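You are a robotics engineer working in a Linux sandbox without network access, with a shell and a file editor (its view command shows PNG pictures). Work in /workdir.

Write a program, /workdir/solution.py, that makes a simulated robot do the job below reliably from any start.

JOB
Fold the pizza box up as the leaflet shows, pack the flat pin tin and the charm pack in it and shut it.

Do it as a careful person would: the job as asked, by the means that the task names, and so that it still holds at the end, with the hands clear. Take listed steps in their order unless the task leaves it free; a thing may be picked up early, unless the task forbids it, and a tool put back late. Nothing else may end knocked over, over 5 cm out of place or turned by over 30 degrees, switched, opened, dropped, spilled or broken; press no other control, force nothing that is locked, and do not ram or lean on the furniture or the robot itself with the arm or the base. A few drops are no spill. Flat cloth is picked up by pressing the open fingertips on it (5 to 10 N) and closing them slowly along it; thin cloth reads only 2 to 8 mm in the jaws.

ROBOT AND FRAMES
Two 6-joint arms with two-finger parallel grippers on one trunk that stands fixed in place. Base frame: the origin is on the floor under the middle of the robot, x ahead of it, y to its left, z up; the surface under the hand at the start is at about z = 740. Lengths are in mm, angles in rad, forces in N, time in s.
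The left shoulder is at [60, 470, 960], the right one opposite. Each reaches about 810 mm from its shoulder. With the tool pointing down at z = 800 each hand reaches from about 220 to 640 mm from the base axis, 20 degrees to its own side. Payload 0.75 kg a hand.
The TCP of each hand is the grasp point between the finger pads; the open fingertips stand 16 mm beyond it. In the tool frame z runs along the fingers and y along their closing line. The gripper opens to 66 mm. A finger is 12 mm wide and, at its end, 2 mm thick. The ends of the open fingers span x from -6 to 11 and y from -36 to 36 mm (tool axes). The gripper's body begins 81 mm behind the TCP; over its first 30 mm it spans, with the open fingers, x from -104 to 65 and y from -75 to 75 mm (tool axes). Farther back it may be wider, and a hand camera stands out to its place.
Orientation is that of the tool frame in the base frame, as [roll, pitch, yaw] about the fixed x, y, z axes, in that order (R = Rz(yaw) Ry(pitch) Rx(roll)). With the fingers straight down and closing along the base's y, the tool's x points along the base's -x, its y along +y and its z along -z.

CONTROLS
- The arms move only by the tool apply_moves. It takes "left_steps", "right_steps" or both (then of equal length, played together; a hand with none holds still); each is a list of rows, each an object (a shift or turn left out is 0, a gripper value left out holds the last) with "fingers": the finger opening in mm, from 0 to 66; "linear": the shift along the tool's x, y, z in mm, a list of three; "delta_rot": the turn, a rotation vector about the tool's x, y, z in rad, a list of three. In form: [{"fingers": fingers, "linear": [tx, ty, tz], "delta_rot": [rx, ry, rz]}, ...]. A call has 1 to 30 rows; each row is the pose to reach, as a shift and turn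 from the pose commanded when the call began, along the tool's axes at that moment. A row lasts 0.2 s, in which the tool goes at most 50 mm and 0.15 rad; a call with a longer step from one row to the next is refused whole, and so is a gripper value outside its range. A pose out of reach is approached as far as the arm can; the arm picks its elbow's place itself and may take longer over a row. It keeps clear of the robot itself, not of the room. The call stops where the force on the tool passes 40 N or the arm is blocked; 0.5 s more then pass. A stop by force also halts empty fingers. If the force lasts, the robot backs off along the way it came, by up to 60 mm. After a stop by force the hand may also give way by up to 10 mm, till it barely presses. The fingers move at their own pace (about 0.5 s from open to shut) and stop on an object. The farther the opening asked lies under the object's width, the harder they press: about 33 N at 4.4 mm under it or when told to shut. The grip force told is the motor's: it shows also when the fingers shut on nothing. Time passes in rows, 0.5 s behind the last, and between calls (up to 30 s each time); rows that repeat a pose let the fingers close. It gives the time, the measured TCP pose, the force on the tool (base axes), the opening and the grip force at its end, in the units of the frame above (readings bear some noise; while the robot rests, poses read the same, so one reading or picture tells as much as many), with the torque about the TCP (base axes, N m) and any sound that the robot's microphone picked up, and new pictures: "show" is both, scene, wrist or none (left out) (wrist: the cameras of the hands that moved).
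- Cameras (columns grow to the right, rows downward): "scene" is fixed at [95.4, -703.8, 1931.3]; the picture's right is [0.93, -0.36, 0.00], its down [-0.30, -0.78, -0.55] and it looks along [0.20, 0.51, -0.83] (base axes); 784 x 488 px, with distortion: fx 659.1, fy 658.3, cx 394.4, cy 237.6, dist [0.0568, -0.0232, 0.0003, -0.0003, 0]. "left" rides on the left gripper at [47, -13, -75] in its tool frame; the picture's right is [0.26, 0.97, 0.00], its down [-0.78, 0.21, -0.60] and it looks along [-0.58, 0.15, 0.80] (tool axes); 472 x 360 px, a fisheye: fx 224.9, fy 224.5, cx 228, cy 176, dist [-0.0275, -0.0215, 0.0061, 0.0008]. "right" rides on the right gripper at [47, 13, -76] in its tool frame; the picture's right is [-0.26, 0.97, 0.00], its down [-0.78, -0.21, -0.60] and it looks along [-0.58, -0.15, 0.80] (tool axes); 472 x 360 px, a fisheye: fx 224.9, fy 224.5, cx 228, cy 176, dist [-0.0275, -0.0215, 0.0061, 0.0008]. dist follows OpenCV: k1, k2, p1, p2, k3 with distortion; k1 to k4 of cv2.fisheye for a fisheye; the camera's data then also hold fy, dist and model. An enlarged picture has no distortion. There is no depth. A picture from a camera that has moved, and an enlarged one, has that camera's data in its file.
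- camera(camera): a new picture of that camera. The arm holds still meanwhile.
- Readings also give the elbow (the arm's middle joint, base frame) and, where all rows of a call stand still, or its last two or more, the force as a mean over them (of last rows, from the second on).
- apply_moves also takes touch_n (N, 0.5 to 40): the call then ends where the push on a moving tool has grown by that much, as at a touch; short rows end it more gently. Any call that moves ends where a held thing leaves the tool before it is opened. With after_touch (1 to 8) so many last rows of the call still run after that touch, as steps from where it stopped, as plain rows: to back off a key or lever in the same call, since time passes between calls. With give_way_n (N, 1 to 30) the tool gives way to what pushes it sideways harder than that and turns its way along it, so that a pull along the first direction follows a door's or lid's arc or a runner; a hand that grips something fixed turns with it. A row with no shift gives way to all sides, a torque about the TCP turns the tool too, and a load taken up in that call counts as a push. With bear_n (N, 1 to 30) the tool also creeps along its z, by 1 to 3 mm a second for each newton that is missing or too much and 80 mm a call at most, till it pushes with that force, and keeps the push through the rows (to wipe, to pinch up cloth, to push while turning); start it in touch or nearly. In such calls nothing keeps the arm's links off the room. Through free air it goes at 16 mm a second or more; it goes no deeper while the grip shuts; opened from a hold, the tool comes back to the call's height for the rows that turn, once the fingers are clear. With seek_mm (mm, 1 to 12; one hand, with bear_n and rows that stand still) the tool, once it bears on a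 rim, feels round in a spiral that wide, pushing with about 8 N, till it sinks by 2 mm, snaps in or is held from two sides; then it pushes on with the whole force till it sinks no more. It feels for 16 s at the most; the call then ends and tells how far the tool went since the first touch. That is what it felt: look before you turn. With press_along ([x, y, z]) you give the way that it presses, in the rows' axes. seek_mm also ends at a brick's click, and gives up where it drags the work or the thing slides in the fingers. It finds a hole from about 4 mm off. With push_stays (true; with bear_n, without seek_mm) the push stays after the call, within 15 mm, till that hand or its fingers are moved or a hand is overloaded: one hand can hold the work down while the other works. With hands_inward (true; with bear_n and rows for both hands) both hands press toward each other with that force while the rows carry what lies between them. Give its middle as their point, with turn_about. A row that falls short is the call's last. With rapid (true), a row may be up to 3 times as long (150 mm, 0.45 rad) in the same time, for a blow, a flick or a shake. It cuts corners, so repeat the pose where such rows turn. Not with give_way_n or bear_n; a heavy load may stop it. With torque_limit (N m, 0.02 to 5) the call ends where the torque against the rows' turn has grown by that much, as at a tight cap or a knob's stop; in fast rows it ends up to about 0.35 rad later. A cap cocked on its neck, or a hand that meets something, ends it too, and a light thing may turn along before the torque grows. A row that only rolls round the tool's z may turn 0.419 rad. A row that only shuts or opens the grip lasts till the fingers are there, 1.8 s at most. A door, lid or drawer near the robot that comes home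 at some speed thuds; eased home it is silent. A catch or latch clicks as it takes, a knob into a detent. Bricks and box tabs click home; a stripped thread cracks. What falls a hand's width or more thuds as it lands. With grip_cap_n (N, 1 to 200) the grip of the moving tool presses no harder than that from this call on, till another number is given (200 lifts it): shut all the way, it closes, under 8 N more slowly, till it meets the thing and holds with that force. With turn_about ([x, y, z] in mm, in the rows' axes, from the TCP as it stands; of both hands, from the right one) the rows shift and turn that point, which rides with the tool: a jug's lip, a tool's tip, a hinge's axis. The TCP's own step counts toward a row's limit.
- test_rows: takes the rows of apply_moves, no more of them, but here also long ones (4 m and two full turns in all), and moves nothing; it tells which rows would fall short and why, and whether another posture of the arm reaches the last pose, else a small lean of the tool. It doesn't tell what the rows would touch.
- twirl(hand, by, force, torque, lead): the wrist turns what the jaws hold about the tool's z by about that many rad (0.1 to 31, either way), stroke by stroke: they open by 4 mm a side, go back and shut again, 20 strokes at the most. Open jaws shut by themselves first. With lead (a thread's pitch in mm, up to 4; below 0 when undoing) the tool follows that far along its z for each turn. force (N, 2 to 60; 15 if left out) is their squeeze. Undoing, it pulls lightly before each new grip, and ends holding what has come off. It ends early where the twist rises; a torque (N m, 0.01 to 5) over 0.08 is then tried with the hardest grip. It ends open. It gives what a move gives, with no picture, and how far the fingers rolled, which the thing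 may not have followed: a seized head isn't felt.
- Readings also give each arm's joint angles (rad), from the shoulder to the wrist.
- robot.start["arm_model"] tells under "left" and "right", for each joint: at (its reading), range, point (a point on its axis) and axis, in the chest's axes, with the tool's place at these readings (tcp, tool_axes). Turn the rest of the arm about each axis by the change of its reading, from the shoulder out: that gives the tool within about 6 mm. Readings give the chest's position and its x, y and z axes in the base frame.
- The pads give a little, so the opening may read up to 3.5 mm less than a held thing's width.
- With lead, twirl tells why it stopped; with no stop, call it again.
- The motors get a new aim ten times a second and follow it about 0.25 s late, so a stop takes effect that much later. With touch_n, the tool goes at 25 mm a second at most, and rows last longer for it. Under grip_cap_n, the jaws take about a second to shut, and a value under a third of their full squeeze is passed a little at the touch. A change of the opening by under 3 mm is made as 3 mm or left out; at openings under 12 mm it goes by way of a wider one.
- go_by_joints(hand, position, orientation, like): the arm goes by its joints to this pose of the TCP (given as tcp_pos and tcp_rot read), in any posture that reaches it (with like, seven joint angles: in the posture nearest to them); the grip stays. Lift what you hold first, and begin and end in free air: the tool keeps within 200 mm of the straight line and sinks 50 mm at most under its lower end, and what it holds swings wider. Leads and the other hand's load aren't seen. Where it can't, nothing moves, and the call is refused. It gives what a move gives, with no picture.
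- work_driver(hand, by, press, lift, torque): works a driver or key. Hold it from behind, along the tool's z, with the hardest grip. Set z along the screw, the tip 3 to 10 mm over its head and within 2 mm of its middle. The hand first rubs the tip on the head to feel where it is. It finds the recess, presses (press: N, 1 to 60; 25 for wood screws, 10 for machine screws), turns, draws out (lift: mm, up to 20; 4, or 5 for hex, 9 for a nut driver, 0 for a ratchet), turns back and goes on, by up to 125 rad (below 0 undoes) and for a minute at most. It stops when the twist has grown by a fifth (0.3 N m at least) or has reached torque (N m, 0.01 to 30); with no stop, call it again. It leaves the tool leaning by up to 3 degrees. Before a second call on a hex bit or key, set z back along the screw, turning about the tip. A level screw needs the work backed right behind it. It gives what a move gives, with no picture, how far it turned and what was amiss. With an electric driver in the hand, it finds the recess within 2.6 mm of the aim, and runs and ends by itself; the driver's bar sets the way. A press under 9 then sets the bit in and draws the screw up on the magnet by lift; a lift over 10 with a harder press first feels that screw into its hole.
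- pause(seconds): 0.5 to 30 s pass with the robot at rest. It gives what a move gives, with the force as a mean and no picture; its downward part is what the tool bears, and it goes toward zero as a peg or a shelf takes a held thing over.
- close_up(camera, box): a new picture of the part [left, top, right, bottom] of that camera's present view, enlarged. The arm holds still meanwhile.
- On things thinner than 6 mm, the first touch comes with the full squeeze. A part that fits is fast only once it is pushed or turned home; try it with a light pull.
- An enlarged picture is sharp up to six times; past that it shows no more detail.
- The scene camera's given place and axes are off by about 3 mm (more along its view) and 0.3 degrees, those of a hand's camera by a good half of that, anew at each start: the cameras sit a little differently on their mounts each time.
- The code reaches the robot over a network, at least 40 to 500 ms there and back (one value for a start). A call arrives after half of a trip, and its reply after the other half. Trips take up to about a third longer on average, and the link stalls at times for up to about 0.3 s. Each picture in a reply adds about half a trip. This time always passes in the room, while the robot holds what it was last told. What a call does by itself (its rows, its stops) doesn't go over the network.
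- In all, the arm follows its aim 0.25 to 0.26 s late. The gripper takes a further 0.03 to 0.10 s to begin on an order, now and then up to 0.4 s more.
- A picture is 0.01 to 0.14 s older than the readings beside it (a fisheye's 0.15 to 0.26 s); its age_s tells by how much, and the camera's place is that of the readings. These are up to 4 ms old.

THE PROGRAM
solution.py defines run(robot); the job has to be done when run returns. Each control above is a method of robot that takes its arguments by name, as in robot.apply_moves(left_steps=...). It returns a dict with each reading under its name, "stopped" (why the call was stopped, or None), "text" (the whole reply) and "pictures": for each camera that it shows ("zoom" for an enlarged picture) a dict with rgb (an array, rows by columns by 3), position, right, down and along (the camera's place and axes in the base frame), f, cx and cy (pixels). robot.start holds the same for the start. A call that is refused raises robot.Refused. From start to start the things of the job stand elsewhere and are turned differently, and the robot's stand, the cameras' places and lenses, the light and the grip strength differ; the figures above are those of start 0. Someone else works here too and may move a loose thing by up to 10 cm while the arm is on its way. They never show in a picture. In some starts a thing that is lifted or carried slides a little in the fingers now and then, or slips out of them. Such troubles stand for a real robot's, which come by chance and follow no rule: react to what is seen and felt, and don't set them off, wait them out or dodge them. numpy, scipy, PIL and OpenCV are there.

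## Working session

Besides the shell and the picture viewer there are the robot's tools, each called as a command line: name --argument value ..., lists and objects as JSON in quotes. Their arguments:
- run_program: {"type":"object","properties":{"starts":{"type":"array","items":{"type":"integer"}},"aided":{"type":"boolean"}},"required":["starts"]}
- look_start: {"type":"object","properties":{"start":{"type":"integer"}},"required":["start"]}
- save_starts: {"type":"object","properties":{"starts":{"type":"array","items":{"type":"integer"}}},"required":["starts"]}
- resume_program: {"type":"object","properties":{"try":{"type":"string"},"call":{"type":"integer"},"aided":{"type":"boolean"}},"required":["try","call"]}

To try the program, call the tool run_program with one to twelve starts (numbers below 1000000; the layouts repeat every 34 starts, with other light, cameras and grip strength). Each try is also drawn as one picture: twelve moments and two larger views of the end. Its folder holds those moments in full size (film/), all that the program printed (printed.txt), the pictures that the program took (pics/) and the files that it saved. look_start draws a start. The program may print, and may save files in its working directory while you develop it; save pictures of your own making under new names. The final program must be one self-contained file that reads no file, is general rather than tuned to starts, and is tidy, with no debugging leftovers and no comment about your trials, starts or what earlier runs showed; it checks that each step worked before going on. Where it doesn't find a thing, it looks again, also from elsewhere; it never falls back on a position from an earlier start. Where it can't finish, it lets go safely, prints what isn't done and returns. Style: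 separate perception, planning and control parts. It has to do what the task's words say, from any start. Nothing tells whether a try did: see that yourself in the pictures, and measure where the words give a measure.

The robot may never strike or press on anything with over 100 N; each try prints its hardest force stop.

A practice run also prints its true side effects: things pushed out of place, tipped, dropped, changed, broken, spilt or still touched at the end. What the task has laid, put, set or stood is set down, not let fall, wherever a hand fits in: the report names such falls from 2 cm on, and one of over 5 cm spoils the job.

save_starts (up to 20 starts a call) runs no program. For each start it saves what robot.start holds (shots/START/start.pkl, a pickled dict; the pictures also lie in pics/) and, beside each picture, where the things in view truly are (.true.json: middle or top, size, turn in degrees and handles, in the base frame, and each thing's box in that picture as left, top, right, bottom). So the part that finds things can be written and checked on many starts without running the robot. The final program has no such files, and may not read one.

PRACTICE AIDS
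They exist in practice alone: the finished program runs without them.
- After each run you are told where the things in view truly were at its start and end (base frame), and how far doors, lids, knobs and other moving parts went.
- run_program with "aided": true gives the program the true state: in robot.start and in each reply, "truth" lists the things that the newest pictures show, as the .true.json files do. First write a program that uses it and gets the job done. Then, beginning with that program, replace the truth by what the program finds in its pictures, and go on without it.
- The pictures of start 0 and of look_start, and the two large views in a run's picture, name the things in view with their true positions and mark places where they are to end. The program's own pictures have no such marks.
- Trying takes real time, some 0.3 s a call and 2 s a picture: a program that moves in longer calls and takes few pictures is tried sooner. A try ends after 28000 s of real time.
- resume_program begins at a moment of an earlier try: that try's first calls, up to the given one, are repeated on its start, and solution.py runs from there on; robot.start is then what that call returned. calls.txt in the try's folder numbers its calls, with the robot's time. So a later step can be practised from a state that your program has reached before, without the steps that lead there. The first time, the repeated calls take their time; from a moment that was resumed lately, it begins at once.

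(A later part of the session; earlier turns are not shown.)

```bash
cd /workdir && ls && wc -l src/*.py dev/*.py && cat src/a_geom.py src/c_ctl.py
```

```text
__pycache__
cam.py
dev
m0.png
mk.sh
model0.py
mont.py
pics
runs
shots
solution.py
src
st.py
start0
   154 src/a_geom.py
   311 src/b_see.py
   145 src/c_ctl.py
    96 dev/dbg.py
    17 dev/e1.py
    19 dev/e10.py
    17 dev/e11.py
     8 dev/e12.py
     4 dev/e13.py
     8 dev/e14.py
     6 dev/e15.py
     5 dev/e16.py
    15 dev/e17.py
    22 dev/e18.py
     6 dev/e19.py
    20 dev/e2.py
    21 dev/e3.py
    19 dev/e4.py
    21 dev/e5.py
    28 dev/e6.py
    22 dev/e7.py
    26 dev/e8.py
    21 dev/e9.py
    60 dev/f1.py
    20 dev/f2.py
    51 dev/f3.py
    37 dev/f4.py
    34 dev/fit1.py
    19 dev/fit2.py
    25 dev/kin.py
    62 dev/lib0.py
    93 dev/lib1.py
    17 dev/plot.py
    98 dev/see0.py
     1 dev/state.py
    15 dev/t1.py
    18 dev/t2.py
    28 dev/t3.py
    20 dev/t4.py
    35 dev/t5.py
    16 dev/t6.py
    49 dev/t7.py
    15 dev/t8.py
     7 dev/t9.py
  1731 total
"""Folds a pizza box from its flat blank, packs two things in it and shuts it.

The file has four parts: models (the arms and the box), perception, control and planning.
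Lengths are in mm and forces in N; angles are in rad unless their name or use says degrees.
"""
import cv2
import numpy as np
from scipy.ndimage import gaussian_filter1d
from scipy.spatial.transform import Rotation

X, Y, Z = np.eye(3)
TABLE = 740.0
rad, deg, norm = np.radians, np.degrees, np.linalg.norm


# ======================================================================== models

def vec(*values):
    return np.array(values, float)


def unit(v):
    return np.asarray(v, float) / norm(v)


def turn(v):
    """The rotation matrix of a rotation vector."""
    return Rotation.from_rotvec(v).as_matrix()


def rotvec(R):
    return Rotation.from_matrix(R).as_rotvec()


def rot_y(a):
    c, s = np.cos(a), np.sin(a)
    return np.array([[c, 0, s], [0, 1, 0], [-s, 0, c]])


def rot_z(a):
    c, s = np.cos(a), np.sin(a)
    return np.array([[c, -s, 0], [s, c, 0], [0, 0, 1]])


def frame(z, y):
    """The tool orientation with the fingers along z and closing as nearly along y as may be."""
    z = unit(z)
    y = unit(y - z * np.dot(y, z))
    return np.c_[np.cross(y, z), y, z]


def wrap(a):
    return (a + np.pi) % (2 * np.pi) - np.pi


class Chain:
    """The kinematics of one arm: waist, shoulder, elbow, forearm roll, wrist pitch, wrist roll."""
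    LOW = vec(-3.05, -1.81, .035, -3.05, -1.83, -3.05)
    HIGH = vec(3.05, 1.22, 3.1, 3.05, 2.199, 3.05)
    UPPER, FORE, HAND = vec(59.55, 0, 300), 300., 199.8

    def __init__(self, name):
        left = name == 'left'
        self.shoulder = vec(60, 470 if left else -470, 960)
        self.mirror = vec(-1, 1, 1, -1, 1, -1) if left else np.ones(6)

    def forward(self, q):
        """The TCP, the tool's axes, and each joint's axis and a point on it."""
        R1 = rot_z(q[0])
        R2 = R1 @ rot_y(q[1])
        R3 = R2 @ rot_y(q[2])
        R4 = R3 @ rot_z(q[3])
        R5 = R4 @ rot_y(q[4])
        elbow = self.shoulder + R2 @ self.UPPER
        wrist = elbow + R3[:, 2] * self.FORE
        axes = np.array([Z, R1[:, 1], R2[:, 1], R3[:, 2], R4[:, 1], R5[:, 2]])
        points = np.array([self.shoulder, self.shoulder, elbow, wrist, wrist, wrist])
        return wrist + R5[:, 2] * self.HAND, R5 @ rot_z(q[5]), axes, points

    def inverse(self, p, R, near=None):
        w = p - R[:, 2] * self.HAND - self.shoulder
        upper, offset = norm(self.UPPER), np.arctan2(self.UPPER[0], self.UPPER[2])
        bend = np.arccos(np.clip((w @ w - upper ** 2 - self.FORE ** 2) / (2 * upper * self.FORE), -1, 1))
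        lean = np.arctan2(np.hypot(w[0], w[1]), w[2]) - np.arctan2(self.FORE * np.sin(bend),
                                                                   upper + self.FORE * np.cos(bend))
        arm = vec(np.arctan2(w[1], w[0]), lean - offset, bend + offset)
        M = (rot_z(arm[0]) @ rot_y(lean + bend)).T @ R
        a, b, c = np.arctan2(M[1, 2], M[0, 2]), np.arccos(np.clip(M[2, 2], -1, 1)), np.arctan2(M[2, 1], -M[2, 0])
        both = np.r_[arm, a, b, c], np.r_[arm, wrap(a + np.pi), -b, wrap(c + np.pi)]
        return both[0] if near is None else min(both, key=lambda q: np.abs(q - near).sum())

    def levers(self, q, point, direction):
        """The lever (m) about each joint of a force on a point that is given in the tool frame."""
        p, R, axes, points = self.forward(q)
        return np.einsum('ij,ij->i', np.cross(p + R @ point - points, direction), axes) / 1000

    def weight_levers(self, q):
        return self.levers(q, vec(10, 0, -110), -Z)


def mirrored(half):
    return half + [(-x, y) for x, y in half[::-1]]


class Box:
    """The blank as a tree of stiff panels. Its frame lies under the middle of the base, y toward the front wall."""
    THICK = 3.
    # name: parent, a point of the crease, the direction away from it, the outline (clockwise; * for each side)
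    PANELS = {
        'base': (None, None, None, mirrored([(91.5, 96.5), (91.5, -96.5)])),
        'side*': ('base', (91.5, 0), (1, 0), [(91.5, 93.5), (141, 93.5), (141, -93.5), (91.5, -93.5)]),
        'front ear*': ('side*', (0, 93.5), (0, 1), [(95, 153.7), (129.3, 153.7), (139, 133.6), (139, 93.5), (95, 93.5)]),
        'back ear*': ('side*', (0, -93.5), (0, -1),
                      [(95, -93.5), (139, -93.5), (139, -130.7), (128, -149.8), (95, -149.8)]),
        'front wall': ('base', (0, 96.5), (0, 1), mirrored([(93.4, 145.5), (93.4, 96.5)])),
        'wall top': ('front wall', (0, 145.5), (0, 1), mirrored([(88.9, 152.5), (88.9, 145.5)])),
        'inner wall': ('wall top', (0, 152.5), (0, 1), mirrored([(86.3, 200.1), (88.6, 152.5)])),
        'back wall': ('base', (0, -96.5), (0, -1), mirrored([(92, -96.5), (92, -146)])),
        'lid': ('back wall', (0, -146), (0, -1), mirrored([(87.3, -146), (87.3, -328.7)])),
        'wing*': ('lid', (87.3, 0), (1, 0), [(87.3, -152.7), (95.3, -152.7), (108.5, -164.2), (119, -180.7),
                                             (128, -198.8), (128, -307), (87.3, -322.5)]),
        'flap': ('lid', (0, -328.7), (0, -1), mirrored([(81.6, -328.7), (70.4, -369.2)])),
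    }

    def __init__(self):
        self.parent, self.pivot, self.out, self.outline = {}, {}, {}, {}
        for key, (parent, pivot, out, outline) in self.PANELS.items():
            for s in (-1, 1) if '*' in key else (1,):
                mark = '+' if s > 0 else '-'
                name = key.replace('*', mark)
                self.outline[name] = (np.array(outline) * (s, 1))[::s]
                if parent:
                    self.parent[name] = parent.replace('*', mark)
                    self.pivot[name] = vec(s * pivot[0], pivot[1], self.THICK / 2)
                    self.out[name] = vec(s * out[0], out[1], 0)
        self.names = list(self.outline)

    def poses(self, angles):
        """For each panel (R, t), which take its points from the flat blank to where these folds put them."""
        poses = {'base': (np.eye(3), np.zeros(3))}
        for name, parent in self.parent.items():
            R, t = poses[parent]
            fold = turn(np.cross(self.out[name], Z) * angles.get(name, 0.))
            poses[name] = R @ fold, t + R @ (self.pivot[name] - fold @ self.pivot[name])
        return poses

    def carries(self, name, panel):
        """Whether the crease of the first panel moves the second."""
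        while panel != 'base' and panel != name:
            panel = self.parent[panel]
        return panel == name


BOX = Box()


# ======================================================================== control

class Step:
    """A place for the working point of a hand to go to. What is left out stays as it is."""

    def __init__(self, at=None, R=None, push=None, fingers=None, point=None, pace=40., wait=0):
        self.at, self.R, self.push, self.fingers, self.point = at, R, push, fingers, point
        self.pace, self.wait = pace, wait


class Arm:
    """Leads a point of one hand along true places, and aims past them by what sag, friction and a push take away."""
    SAG = vec(0, -2.3, -.1, 0, .3, 0), vec(0, 57.8, 21.9, 108, 55, -148)
    FRICTION = vec(2.7, 5, 6.1, 2.7, 5, 3.8), vec(.2, .585, .5, .23, .1, .06)
    STIFFNESS = vec(250, 260, 500, 55, 100, 30)
    LEAST, MOST = Chain.LOW + vec(.1, .1, .7, .1, .1, .1), Chain.HIGH - .08

    def __init__(self, name, world, reply):
        self.name, self.world, self.chain = name, world, world.chains[name]
        self.point, self.push, self.fingers = vec(5, 0, 15.6), np.zeros(3), 66.
        self.way, self.trim = np.zeros(6), np.zeros((2, 6))
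        self.read(reply)
        self.command, self.goal = self.reading, self.q

    def read(self, reply):
        name = self.name
        if name + '_tcp_pos' in reply:
            self.reading = vec(*reply[name + '_tcp_pos']), Rotation.from_euler('xyz', reply[name + '_tcp_rot']).as_matrix()
            self.q = self.chain.inverse(*self.reading, np.delete(reply[name + '_joint angles'], 2) * self.chain.mirror)
            self.force, self.opening = vec(*reply[name + '_wrist_force']), reply[name + '_opening']

    def pose(self, q=None):
        """The true place of the working point and the tool's true axes."""
        p, R = self.world.tool(self.name, self.q if q is None else q)
        return p + R @ self.point, R

    def aim(self):
        return self.pose(self.goal)

    def joints(self, at, R):
        return self.world.readings(self.name, at - R @ self.point, R, self.goal)

    def reaches(self, steps):
        """Whether the arm gets through these steps with room to spare in all joints."""
        (at, R), point, q = self.aim(), self.point, self.goal
        for step in steps:
            at, R, point = (old if new is None else new for old, new in ((at, step.at), (R, step.R), (point, step.point)))
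            q = self.world.readings(self.name, at - R @ point, R, q)
            if (q < self.LEAST).any() or (q > self.MOST).any():
                return False
        return True

    def play(self, q):
        """The middle and the half width of the band in which each joint comes to rest off its command."""
        bend = (self.SAG[1] * self.chain.levers(q, vec(10, 0, -110), -Z)
                - 1000 * self.chain.levers(q, self.point, self.push) / self.STIFFNESS)
        return (self.SAG[0] + bend) / 1000, (self.FRICTION[0] + self.FRICTION[1] * np.abs(bend)) / 1000

    def shares(self):
        return np.array([1 + self.way, 1 - self.way]) / 2

    def rows(self, steps):
        """The commanded poses and openings for these steps, one for each row."""
        rows, last = [], self.command
        for step in steps:
            self.point = self.point if step.point is None else step.point
            (p0, R0), f0 = self.aim(), self.push
            p1, R1, f1 = (old if new is None else np.asarray(new, float)
                          for old, new in ((p0, step.at), (R0, step.R), (f0, step.push)))
            self.fingers = self.fingers if step.fingers is None else step.fingers
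            swing = rotvec(R0.T @ R1)
            count = int(max(norm(p1 - p0) / step.pace, norm(swing) / min(.13, step.pace / 150), norm(f1 - f0) / 4)) + 1
            for share in np.arange(1, count + 1) / count:
                q = self.joints(p0 + (p1 - p0) * share, R0 @ turn(swing * share))
                self.way = np.clip(self.way + (q - self.goal) / .002, -1, 1)
                self.goal, self.push = q, f0 + (f1 - f0) * share
                middle, half = self.play(q)
                p, R = self.chain.forward(q - middle + self.way * half - (self.shares() * self.trim).sum(0))[:2]
                rest = rotvec(last[1].T @ R)
                parts = int(max(norm(p - last[0]) / 48, norm(rest) / .145)) + 1
                rows += [(last[0] + (p - last[0]) * k / parts, last[1] @ turn(rest * k / parts), self.fingers)
                         for k in range(1, parts + 1)]
                last = p, R
            rows += [(*last, self.fingers)] * step.wait
        return rows

    def learn(self):
        """Notes, after a free move, by how much each joint missed on its present way."""
        self.trim = np.clip(self.trim + self.shares() * (self.q - self.goal), -.01, .01)

    def settle(self):
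        """Takes the place where the hand has come to rest as its goal."""
        self.goal = self.q


class Rig:
    """The robot: plays steps with one hand or both and takes pictures."""

    def __init__(self, robot, world):
        self.robot, self.world, self.reply = robot, world, robot.start
        self.left, self.right = self.arms = [Arm(name, world, robot.start) for name in ('left', 'right')]

    def call(self, control, **arguments):
        self.reply = getattr(self.robot, control)(**arguments)
        for arm in self.arms:
            arm.read(self.reply)
        return self.reply

    def play(self, plans, free=False, **options):
        """Plays each arm's steps, all at once. Tells whether they ran to their end."""
        rows = {arm: arm.rows(steps) for arm, steps in plans.items()}
        length = max(map(len, rows.values()))
        for first in range(0, length, 30):
            parts = {arm: (r + r[-1:] * length)[first:min(first + 30, length)] for arm, r in rows.items()}
            steps = {arm.name + '_steps': [dict(linear=((p - arm.command[0]) @ arm.command[1]).tolist(), fingers=float(f),
                                                delta_rot=rotvec(arm.command[1].T @ R).tolist()) for p, R, f in part]
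                     for arm, part in parts.items()}
            reply = self.call('apply_moves', **steps, **options)
            stopped = reply['stopped'] or 'out of reach' in reply['text']
            for arm, part in parts.items():
                arm.command = arm.reading if stopped else part[-1][:2]
                if stopped:
                    arm.goal, arm.push, arm.way = arm.q, np.zeros(3), np.zeros(6)
            if stopped:
                return False
        for arm in plans if free else ():
            arm.learn()
        return True

    def move(self, arm, *steps, **options):
        return self.play({arm: steps}, **options)

    def sync(self, arm, lift=15):
        """Makes the commanded pose known again, by going to a pose just above the present one."""
        p, R = arm.reading[0] + lift * Z, arm.reading[1]
        self.call('go_by_joints', hand=arm.name, position=p.tolist(), like=np.insert(arm.q * arm.chain.mirror, 2, 0).tolist(),
                  orientation=Rotation.from_matrix(R).as_euler('xyz').tolist())
        arm.command, arm.goal, arm.push = (p, R), arm.q, np.zeros(3)
        middle, half = arm.play(arm.q)
        arm.way = np.clip((arm.chain.inverse(p, R, arm.q) - arm.q + middle) / half, -1, 1)

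    def picture(self, name):
        return View(self.call('camera', camera=name)['pictures'][name])
```

```bash
cd /workdir && cat dev/dbg.py dev/f3.py dev/f4.py dev/e19.py mk.sh st.py
```

```text
# ---- development helpers
import pickle, time
np.set_printoptions(precision=1, suppress=True, linewidth=170)
LOG=open('log.txt','w')
def log(*a): print(*a,file=LOG,flush=True)
TRUTH={}; SEEN={}; LAST=['']; NCALL=[0]; SHOTS=[]; MOVES=[]
def note(r):
    for x in r.get('truth') or []: TRUTH[x['name'].replace('pizza box ','')]=x
def angles_now():
    t=TRUTH
    if 'pizza box' not in t: return ''
    return f"{t['pizza box']['centre']} {t['pizza box']['yaw']} {t['pizza box']['tilt']} "+' '.join(f"{k}={v['now']}" for k,v in t.items() if abs(v.get('now',0))>1.9).replace('left ','+').replace('right ','-')
_call=Rig.call
def call(self,control,**kw):
    r=_call(self,control,**kw); NCALL[0]+=1; note(r)
    extra=' | '.join(l for l in r['text'].split('\n') if not l.startswith(('clock','left_','right_','chest','left joints','right joints','stops so far')))
    if r.get('stopped') or (extra and control not in ('camera','close_up')): log(f'  !#{NCALL[0]}',(r.get('stopped') or '')[:70],'|',extra[-120:],r.get('sound'))
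    if control in ('camera','close_up') and r.get('truth'):
        t=TRUTH['pizza box']; now={'box':f"{t['centre']} {t['yaw']} {t['tilt']}"}
        now.update({k.replace('left ','+').replace('right ','-'):v['now'] for k,v in TRUTH.items() if 'now' in v})
        d={k:v for k,v in now.items() if (v!=SEEN.get(k) if k=='box' else abs(v-SEEN.get(k,0))>1.5)}; SEEN.update(d)
        if d: log(f'  #{NCALL[0]} T',' '.join(f'{k}={v}' for k,v in d.items()))
    return r
Rig.call=call
_play=Rig.play
def play(self,plans,tag='',**kw):
    free=kw.pop('free',False); ok=_play(self,plans,**kw); o,B=self.world.box()
    for a in plans if tag else ():
        MOVES.append(dict(n=NCALL[0],hand=a.name,free=free,q=a.q,goal=a.goal,way=a.way,cmd=a.chain.inverse(*a.command,a.q),push=a.push,F=a.force,point=a.point))
        p,R=a.pose(); p1,R1=a.aim()
        log(f"#{NCALL[0]} {a.name[0]} {tag} aim {(p1-o)@B} err {(p-p1)@B} rot {deg(rotvec(R@R1.T))} F {a.force} o {a.opening}")
    return ok
Rig.play=play
def zoom(rig,p,w=130):
    v=View(rig.robot.start['pictures']['scene']) if 'scene' in rig.robot.start.get('pictures',{}) else rig.picture('scene')
    u,v=v.project(np.array(p,float)); return rig.call('close_up',camera='scene',box=[int(u-w/2),int(v-w*.31),int(u+w/2),int(v+w*.31)])
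def lean(toward,degrees,closing):
    return frame(unit(toward)*np.sin(rad(degrees))-Z*np.cos(rad(degrees)),closing)
def look(rig,arm,spans=(10,4),learn=True):
    v=rig.picture(arm.name); w=rig.world; x,P=w.x.copy(),w.P.copy(); p0=arm.pose()[0]
    f=w.see_box(arm.name,arm.q,v,spans)
    SHOTS.append(dict(n=NCALL[0],hand=arm.name,pic=v.data,q=arm.q,x=x,P=P,truth=dict(TRUTH),opening=arm.opening))
    a=(arm.point-w.MOUNTS[arm.name][0]-w.x[w.PARTS[arm.name]][14:17])@w.MOUNTS[arm.name][1]
    log(f'   fit {f.quality:.2f} {f.count} {f.change()[:3]} {deg(f.change()[3:])} tip by picture',f.pose[0]+f.pose[1]@a)
    if not learn: w.x,w.P=x,P
    return f
def calibrate(rig):
    w=rig.world; o,B=w.box(); L,R=rig.arms
    for a in rig.arms: log('fingers',w.see_fingers(a.name,View(rig.robot.start['pictures'][a.name]),a.opening))
    for a in rig.arms: rig.sync(a)
    rig.play({L:[Step(vec(300,300,950),frame(-Z,Y))]},free=True)
    for a,s in ((R,-1),(L,1)):
        u=unit((o-a.chain.shoulder)*(1,1,0)); side=np.cross(Z,u)
        for i,(p,t,roll) in enumerate((((-60,s*60,130),15,0),((-40,s*110,70),30,s*.8),((-20,s*30,60),25,-s*.8))):
            rig.move(a,Step(o+p,lean(u,t,side)@rot_z(roll)),free=True); look(rig,a,(36,12,4) if i==0 else (16,6))
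        if a is R: rig.move(a,Step(o+(-100,-260,160),lean(Y,10,-X)),free=True)
def save(rig): pickle.dump(SHOTS,open('shots.pkl','wb')); pickle.dump(MOVES,open('moves.pkl','wb'))
def begin(robot):
    note(robot.start); w=World(); c=TRUTH['pizza box']['centre']; w.set_box(vec(c[0],c[1],0),(.5,.1)); return Rig(robot,w)
def keep(rig,name,extra=None):
    w=rig.world
    pickle.dump(dict(n=NCALL[0],world={k:v for k,v in vars(w).items() if k!='chains'},arms=[{k:v for k,v in vars(a).items() if k not in ('world','chain')} for a in rig.arms],truth=dict(TRUTH),extra=extra),open(f'state_{name}.pkl','wb')); log(f'== state {name} at call {NCALL[0]}'); save(rig)
def restore(robot):
    import base64,zlib
    d=pickle.loads(zlib.decompress(base64.b64decode(STATE))); w=World(); vars(w).update(d['world']); rig=Rig.__new__(Rig); rig.robot,rig.world,rig.reply=robot,w,robot.start
    rig.arms=[]
    for s in d['arms']:
        a=Arm.__new__(Arm); vars(a).update(s); a.world=w; a.chain=w.chains[a.name]; rig.arms.append(a)
    rig.left,rig.right=rig.arms; NCALL[0]=d['n']; TRUTH.update(d['truth']); rig.extra=d['extra']; return rig
def tname(n):
    s={'+':'left ','-':'right '}.get(n[-1],''); n=n.rstrip('+-')
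    return s+{'wing':'lid wing','flap':'lid flap','base':'pizza box'}.get(n,n)
FRESH={}
def true_state(things):
    ang={n:rad(TRUTH[tname(n)]['now']) for n in BOX.parent if tname(n) in TRUTH}
    poses=BOX.poses(ang); A=[];C=[]
    for n in BOX.names:
        if tname(n) in things:
            ol=BOX.outline[n]; c=np.r_[(ol.min(0)+ol.max(0))/2,1.5]; A.append((poses[n][0]@c+poses[n][1])[:2]); C.append(things[tname(n)]['centre'][:2])
    A=np.array(A); C=np.array(C,float); a=A-A.mean(0); c=C-C.mean(0)
    yaw=np.arctan2((a[:,0]*c[:,1]-a[:,1]*c[:,0]).sum(),(a*c).sum())
    return np.r_[C.mean(0)-rot_z(yaw)[:2,:2]@A.mean(0),yaw],ang
def sense(rig,*arms,zoom_at=None):
    w=rig.world
    r=rig.call('camera',camera='scene'); things={x['name'].replace('pizza box ',''):x for x in r['truth']}
    shots=[]
    for a in arms:
        r=rig.call('camera',camera=a.name); things.update({x['name'].replace('pizza box ',''):x for x in r['truth']}); shots.append((a,r['pictures'][a.name]))
    pose,ang=true_state(things)
    for a,pic in shots: SHOTS.append(dict(n=NCALL[0],hand=a.name,pic=pic,q=a.q,x=w.x.copy(),P=w.P.copy(),pose=pose,angles=ang,opening=a.opening,qs={b.name:b.q for b in rig.arms}))
    w.set_box(pose,(.4,.1)); w.angles=ang
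def tipzoom(rig,arm,point,w=80):
    place,axes=World.MOUNTS[arm.name]; v=View.__new__(View); v.data=dict(model='fisheye',f=224.9,fy=224.5,cx=228,cy=176,dist=[-0.0275,-0.0215,0.0061,0.0008])
    u,v=v.pixels((point-place)@axes); return rig.call('close_up',camera=arm.name,box=[int(u-w/2),int(v-w*.31),int(u+w/2),int(v+w*.31)])
def fingers_frame(B,closing,tilt,lean_,toward):
    """closing: box direction from the inner to the outer finger; tilt: top toward closing; lean: top toward `toward`."""
    c=closing*np.cos(rad(tilt))-Z*np.sin(rad(tilt)); up=closing*np.sin(rad(tilt))+Z*np.cos(rad(tilt))
    R=frame(-(up*np.cos(rad(lean_))+toward*np.sin(rad(lean_))),c); flip=1 if R[:,0]@toward>0 else -1
    return B@R*(flip,flip,1),flip
def insist(rig,arm,most,tol=.8):
    n=unit(arm.push); give=1000*(arm.chain.levers(arm.q,arm.point,n)**2/arm.STIFFNESS).sum()
    for _ in range(6):
        miss=(arm.aim()[0]-arm.pose()[0])@n; F=norm(arm.push); log(f'   insist miss {miss:.1f} F {F:.1f} give {give:.2f} read',arm.force)
        if miss<tol or F>=most-.01: break
        assert rig.move(arm,Step(push=n*min(most,F+max(2,miss/give)),wait=1))
    return miss
def hold(rig,arm,spot,N=18,lean_=30):
    o,B=rig.world.box(); toward=Y if arm is rig.left else -Y
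    R,_=fingers_frame(B,X,0,lean_,toward); p=o+B@vec(*spot,3)
    ok=rig.move(arm,Step(p+90*Z+B@toward*30,R,point=vec(10,0,15.6),fingers=44),Step(p+10*Z,pace=20),Step(p+2*Z,pace=4),Step(p,pace=4),Step(push=-N*Z),tag='hold')
    rig.world.feel(arm.name,arm.q,arm.point,TABLE+3)
def release(rig,arm,away):
    p=arm.aim()[0]; rig.move(arm,Step(push=0*Z),Step(p+15*Z,pace=8),Step(p+80*Z,pace=25),Step(p+110*Z+away))
def ear(rig,arm,s,e,target=170):
    w=rig.world; o,B=w.box(); mark='+' if s>0 else '-'; name=('front' if e>0 else 'back')+' ear'+mark; wall=rad(80)
    a0=deg(w.angles.get(name,0))
    for lean_,tilt0 in ((30,16),(30,10),(35,6),(40,3),(45,0)):
        def step(a,up=0,wall=wall,**k):
            P,t=BOX.poses({'side'+mark:wall,name:rad(a)})[name]; p=P@vec(s*104,e*(93.5+38),0)+t-s*X*np.interp(a,(85,100),(0,2.4))
            p[2]=max(p[2],13); g=np.interp(a,(95,125),(66,0)); R,flip=fingers_frame(B,s*X,np.interp(a,(50,100,150),(tilt0,0,-12)),lean_,e*Y)
            return Step(o+B@p+up*Z,R,point=tip(flip,g,0),fingers=g,**k)
        come=[step(a0-28,70),step(a0-28,pace=15)]; go=[step(a,pace=8) for a in np.linspace(a0-15,target,20)]; go[-1].wait=2
        back=[step(a,pace=12,wall=rad(74)) for a in np.linspace(target,.6*target-22,8)]; back.append(Step(back[-1].at+70*Z+B@Y*e*20,pace=20))
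        if arm.reaches(come+go+back): break
    log('-- ear',s,e,'lean',lean_,tilt0)
    assert rig.move(arm,*come,tag='by')
    for part in (go,):
        assert rig.move(arm,*part,tag='go'); rig.call('camera',camera=arm.name); assert norm(arm.pose()[0]-arm.aim()[0])<12
    assert rig.move(arm,*back)

def sweep(rig,arm,name,along,target):
    w=rig.world; o,B=w.box(); cr=Crease(w,name,along); a0=deg(w.angles[name]); toward=Y if arm is rig.left else -Y; out=BOX.out[name]
    for t0,lean_ in ((20,15),(10,20),(5,25),(0,25),(0,30),(0,35),(0,40),(0,45)):
        def step(a,off=(0,0),F=1,**k):
            t=np.interp(a,(45,90),(t0,0)); R,flip=fingers_frame(B,out,t,lean_,toward); E=cr.face(a)
            p=E-min(12,E[1]-1.5)*vec(np.sin(rad(t)),np.cos(rad(t))) if a<90-t else cr.face(a,cr.width-np.interp(a,(100,135),(12,7)))
            b=rad(max(a,80)); push=(Z*np.cos(b)-cr.out*np.sin(b))*F*(np.interp(a,(20,60,90,135,150),(8,5,6,10,16)) if target>100 else 6)
            return Step(cr.at(p+off),R,point=tip(flip,66,10),fingers=66,push=push,**k)
        come=[step(a0,(10,60),0),step(a0,(8,6),0,pace=15),step(a0,(4,0),0,pace=5)]
        go=[step(a,pace=7) for a in np.linspace(a0,target,int((target-a0)/7)+2)]; go[-1].wait=2
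        back=[step(a,F=0,pace=10) for a in np.linspace(target,78,int((target-78)/10)+2)]+[step(78,(8,45),0,pace=20)]
        if arm.reaches(come+go+back): break
    log('-- sweep',name,'tilt',t0,'lean',lean_)
    assert rig.move(arm,*come,tag='by') and rig.move(arm,*go,tag='go'); insist(rig,arm,28 if target>100 else 12); rig.call('camera',camera=arm.name)
    assert rig.move(arm,*back)
def front_lift(rig,arm,top=60,x=-10,lean_=8):
    w=rig.world; o,B=w.box()
    def step(y,z,t,g,**k):
        R,flip=fingers_frame(B,Y,t,lean_,-X); return Step(o+B@vec(x,y,z),R,point=tip(flip,g,10),fingers=g,**k)
    assert rig.move(arm,step(203,70,8,40),step(203,10,8,40,pace=15),step(203,2,8,40,pace=4),step(203,.3,8,40,pace=4),Step(push=-3*Z),tag='down')
    w.feel(arm.name,arm.q,arm.point,TABLE+.3)
    assert rig.move(arm,step(200,.3,8,40,push=-6*B@Y),step(199,1,8,40,push=-12*B@Y+2*Z,wait=2),tag='bite')
    arc=[]
    for a in np.arange(4,top+1,4):
        u=vec(0,np.cos(rad(a)),np.sin(rad(a))); r=53.3
        arc.append(step(145.5+r*u[1],1+r*u[2],8,40,pace=3,push=B@(-12*u+3*np.cross(X,u))))
    for part in (arc[:6],arc[6:]):
        assert rig.move(arm,*part,tag='arc'); rig.call('camera',camera=arm.name)
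    p=arm.aim()[0]; assert rig.move(arm,Step(p+B@vec(0,25,10),pace=6,push=0*Z),Step(p+B@vec(0,50,20)))
def roll_over(rig,arm,x=-10,lean_=8):
    w=rig.world; o,B=w.box(); h=deg([w.angles[n] for n in ('front wall','wall top','inner wall')])
    def step(h1,h2,h3,off=(0,0),grip=0,**k):
        P,t=BOX.poses(dict(zip(('front wall','wall top','inner wall'),rad([h1,h2,h3]))))['inner wall']; a=h1+h2+h3
        tilt=np.interp(a,(180,225,255,268),(35,22,6,0))
        p=P@vec(x,183,-1.2)+t if a>77 else P@vec(x,200,-1.2)+t-17*vec(0,np.sin(rad(13)),np.cos(rad(13)))
        p=p+(0,*off); p[1]+=1.2; p[2]=max(p[2],4); g=np.clip((np.interp(a,(240,268),(101,98))-p[1])/np.cos(rad(tilt)),0,66) if h1>=90 else 0
        k.setdefault('push',B@P@Z*np.interp(a,(110,180,240,265),(0,8,8,0)))
        R,flip=fingers_frame(B,Y,tilt,lean_,-X); return Step(o+B@p,R,point=tip(-flip,g,5),fingers=max(g-grip,0),**k)
    assert rig.move(arm,step(*h,off=(20,50)),step(*h,off=(20,0),pace=15),step(*h,off=(5,0),pace=10),tag='under',grip_cap_n=25)
    up=[step(a,h[1]+6,h[2]+6,pace=8) for a in np.linspace(h[0],90,18)]
    for part in (up,):
        assert rig.move(arm,*part,tag='up'); rig.call('camera',camera=arm.name)
    over=[step(90,h[1]+6+(84-h[1])*k,h[2]+6+(84-h[2])*k,pace=6) for k in np.linspace(0,1,25)]
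    ok=rig.move(arm,*over[:18],tag='over') and rig.move(arm,*over[18:],tag='over'); log(rig.reply['text'][-400:],list(rig.reply)); rig.call('camera',camera=arm.name)
    if not ok: rig.sync(arm,2); rig.sync(rig.right,2)
    p=arm.aim()[0]; assert rig.move(arm,Step(fingers=40,wait=2)); rig.call('camera',camera=arm.name); assert rig.move(arm,Step(p+70*Z,pace=12))
def press_top(rig,arm,x=0):
    o,B=rig.world.box(); R,flip=fingers_frame(B,X,0,15,Y); p=o+B@vec(x,91.5,52)
    assert rig.move(arm,Step(p+40*Z,R,point=vec(8,0,15.6),fingers=50),Step(p+8*Z,pace=10),Step(p+3*Z,pace=3),tag='top')
    for F in (8,15,22,29):
        rig.move(arm,Step(p,push=-F*Z,wait=1),tag=f'F{F}'); rig.call('camera',camera=arm.name)
    rig.move(arm,Step(push=0*Z),Step(p+50*Z,pace=10))
def run(robot):
    rig=restore(robot); L,R=rig.arms; w=rig.world; o,B=w.box()
    roll_over(rig,L); sense(rig,L,R)
    keep(rig,'rolled')
    press_top(rig,L); sense(rig,L,R)
    keep(rig,'front')
#!/bin/sh
cd /workdir; cat src/a_geom.py src/b_see.py src/c_ctl.py dev/dbg.py "$@" > solution.py; python3 -m py_compile solution.py
import sys,glob,base64,zlib,pickle
f=sorted(glob.glob(f'/workdir/runs/{sys.argv[1]}*/state_{sys.argv[2]}.pkl'))[0]; b=open(f,'rb').read()
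open('/workdir/dev/state.py','w').write('STATE=%r\n'%base64.b64encode(zlib.compress(b)).decode()); print(f.split('/')[-2],'call',pickle.loads(b)['n'])
```

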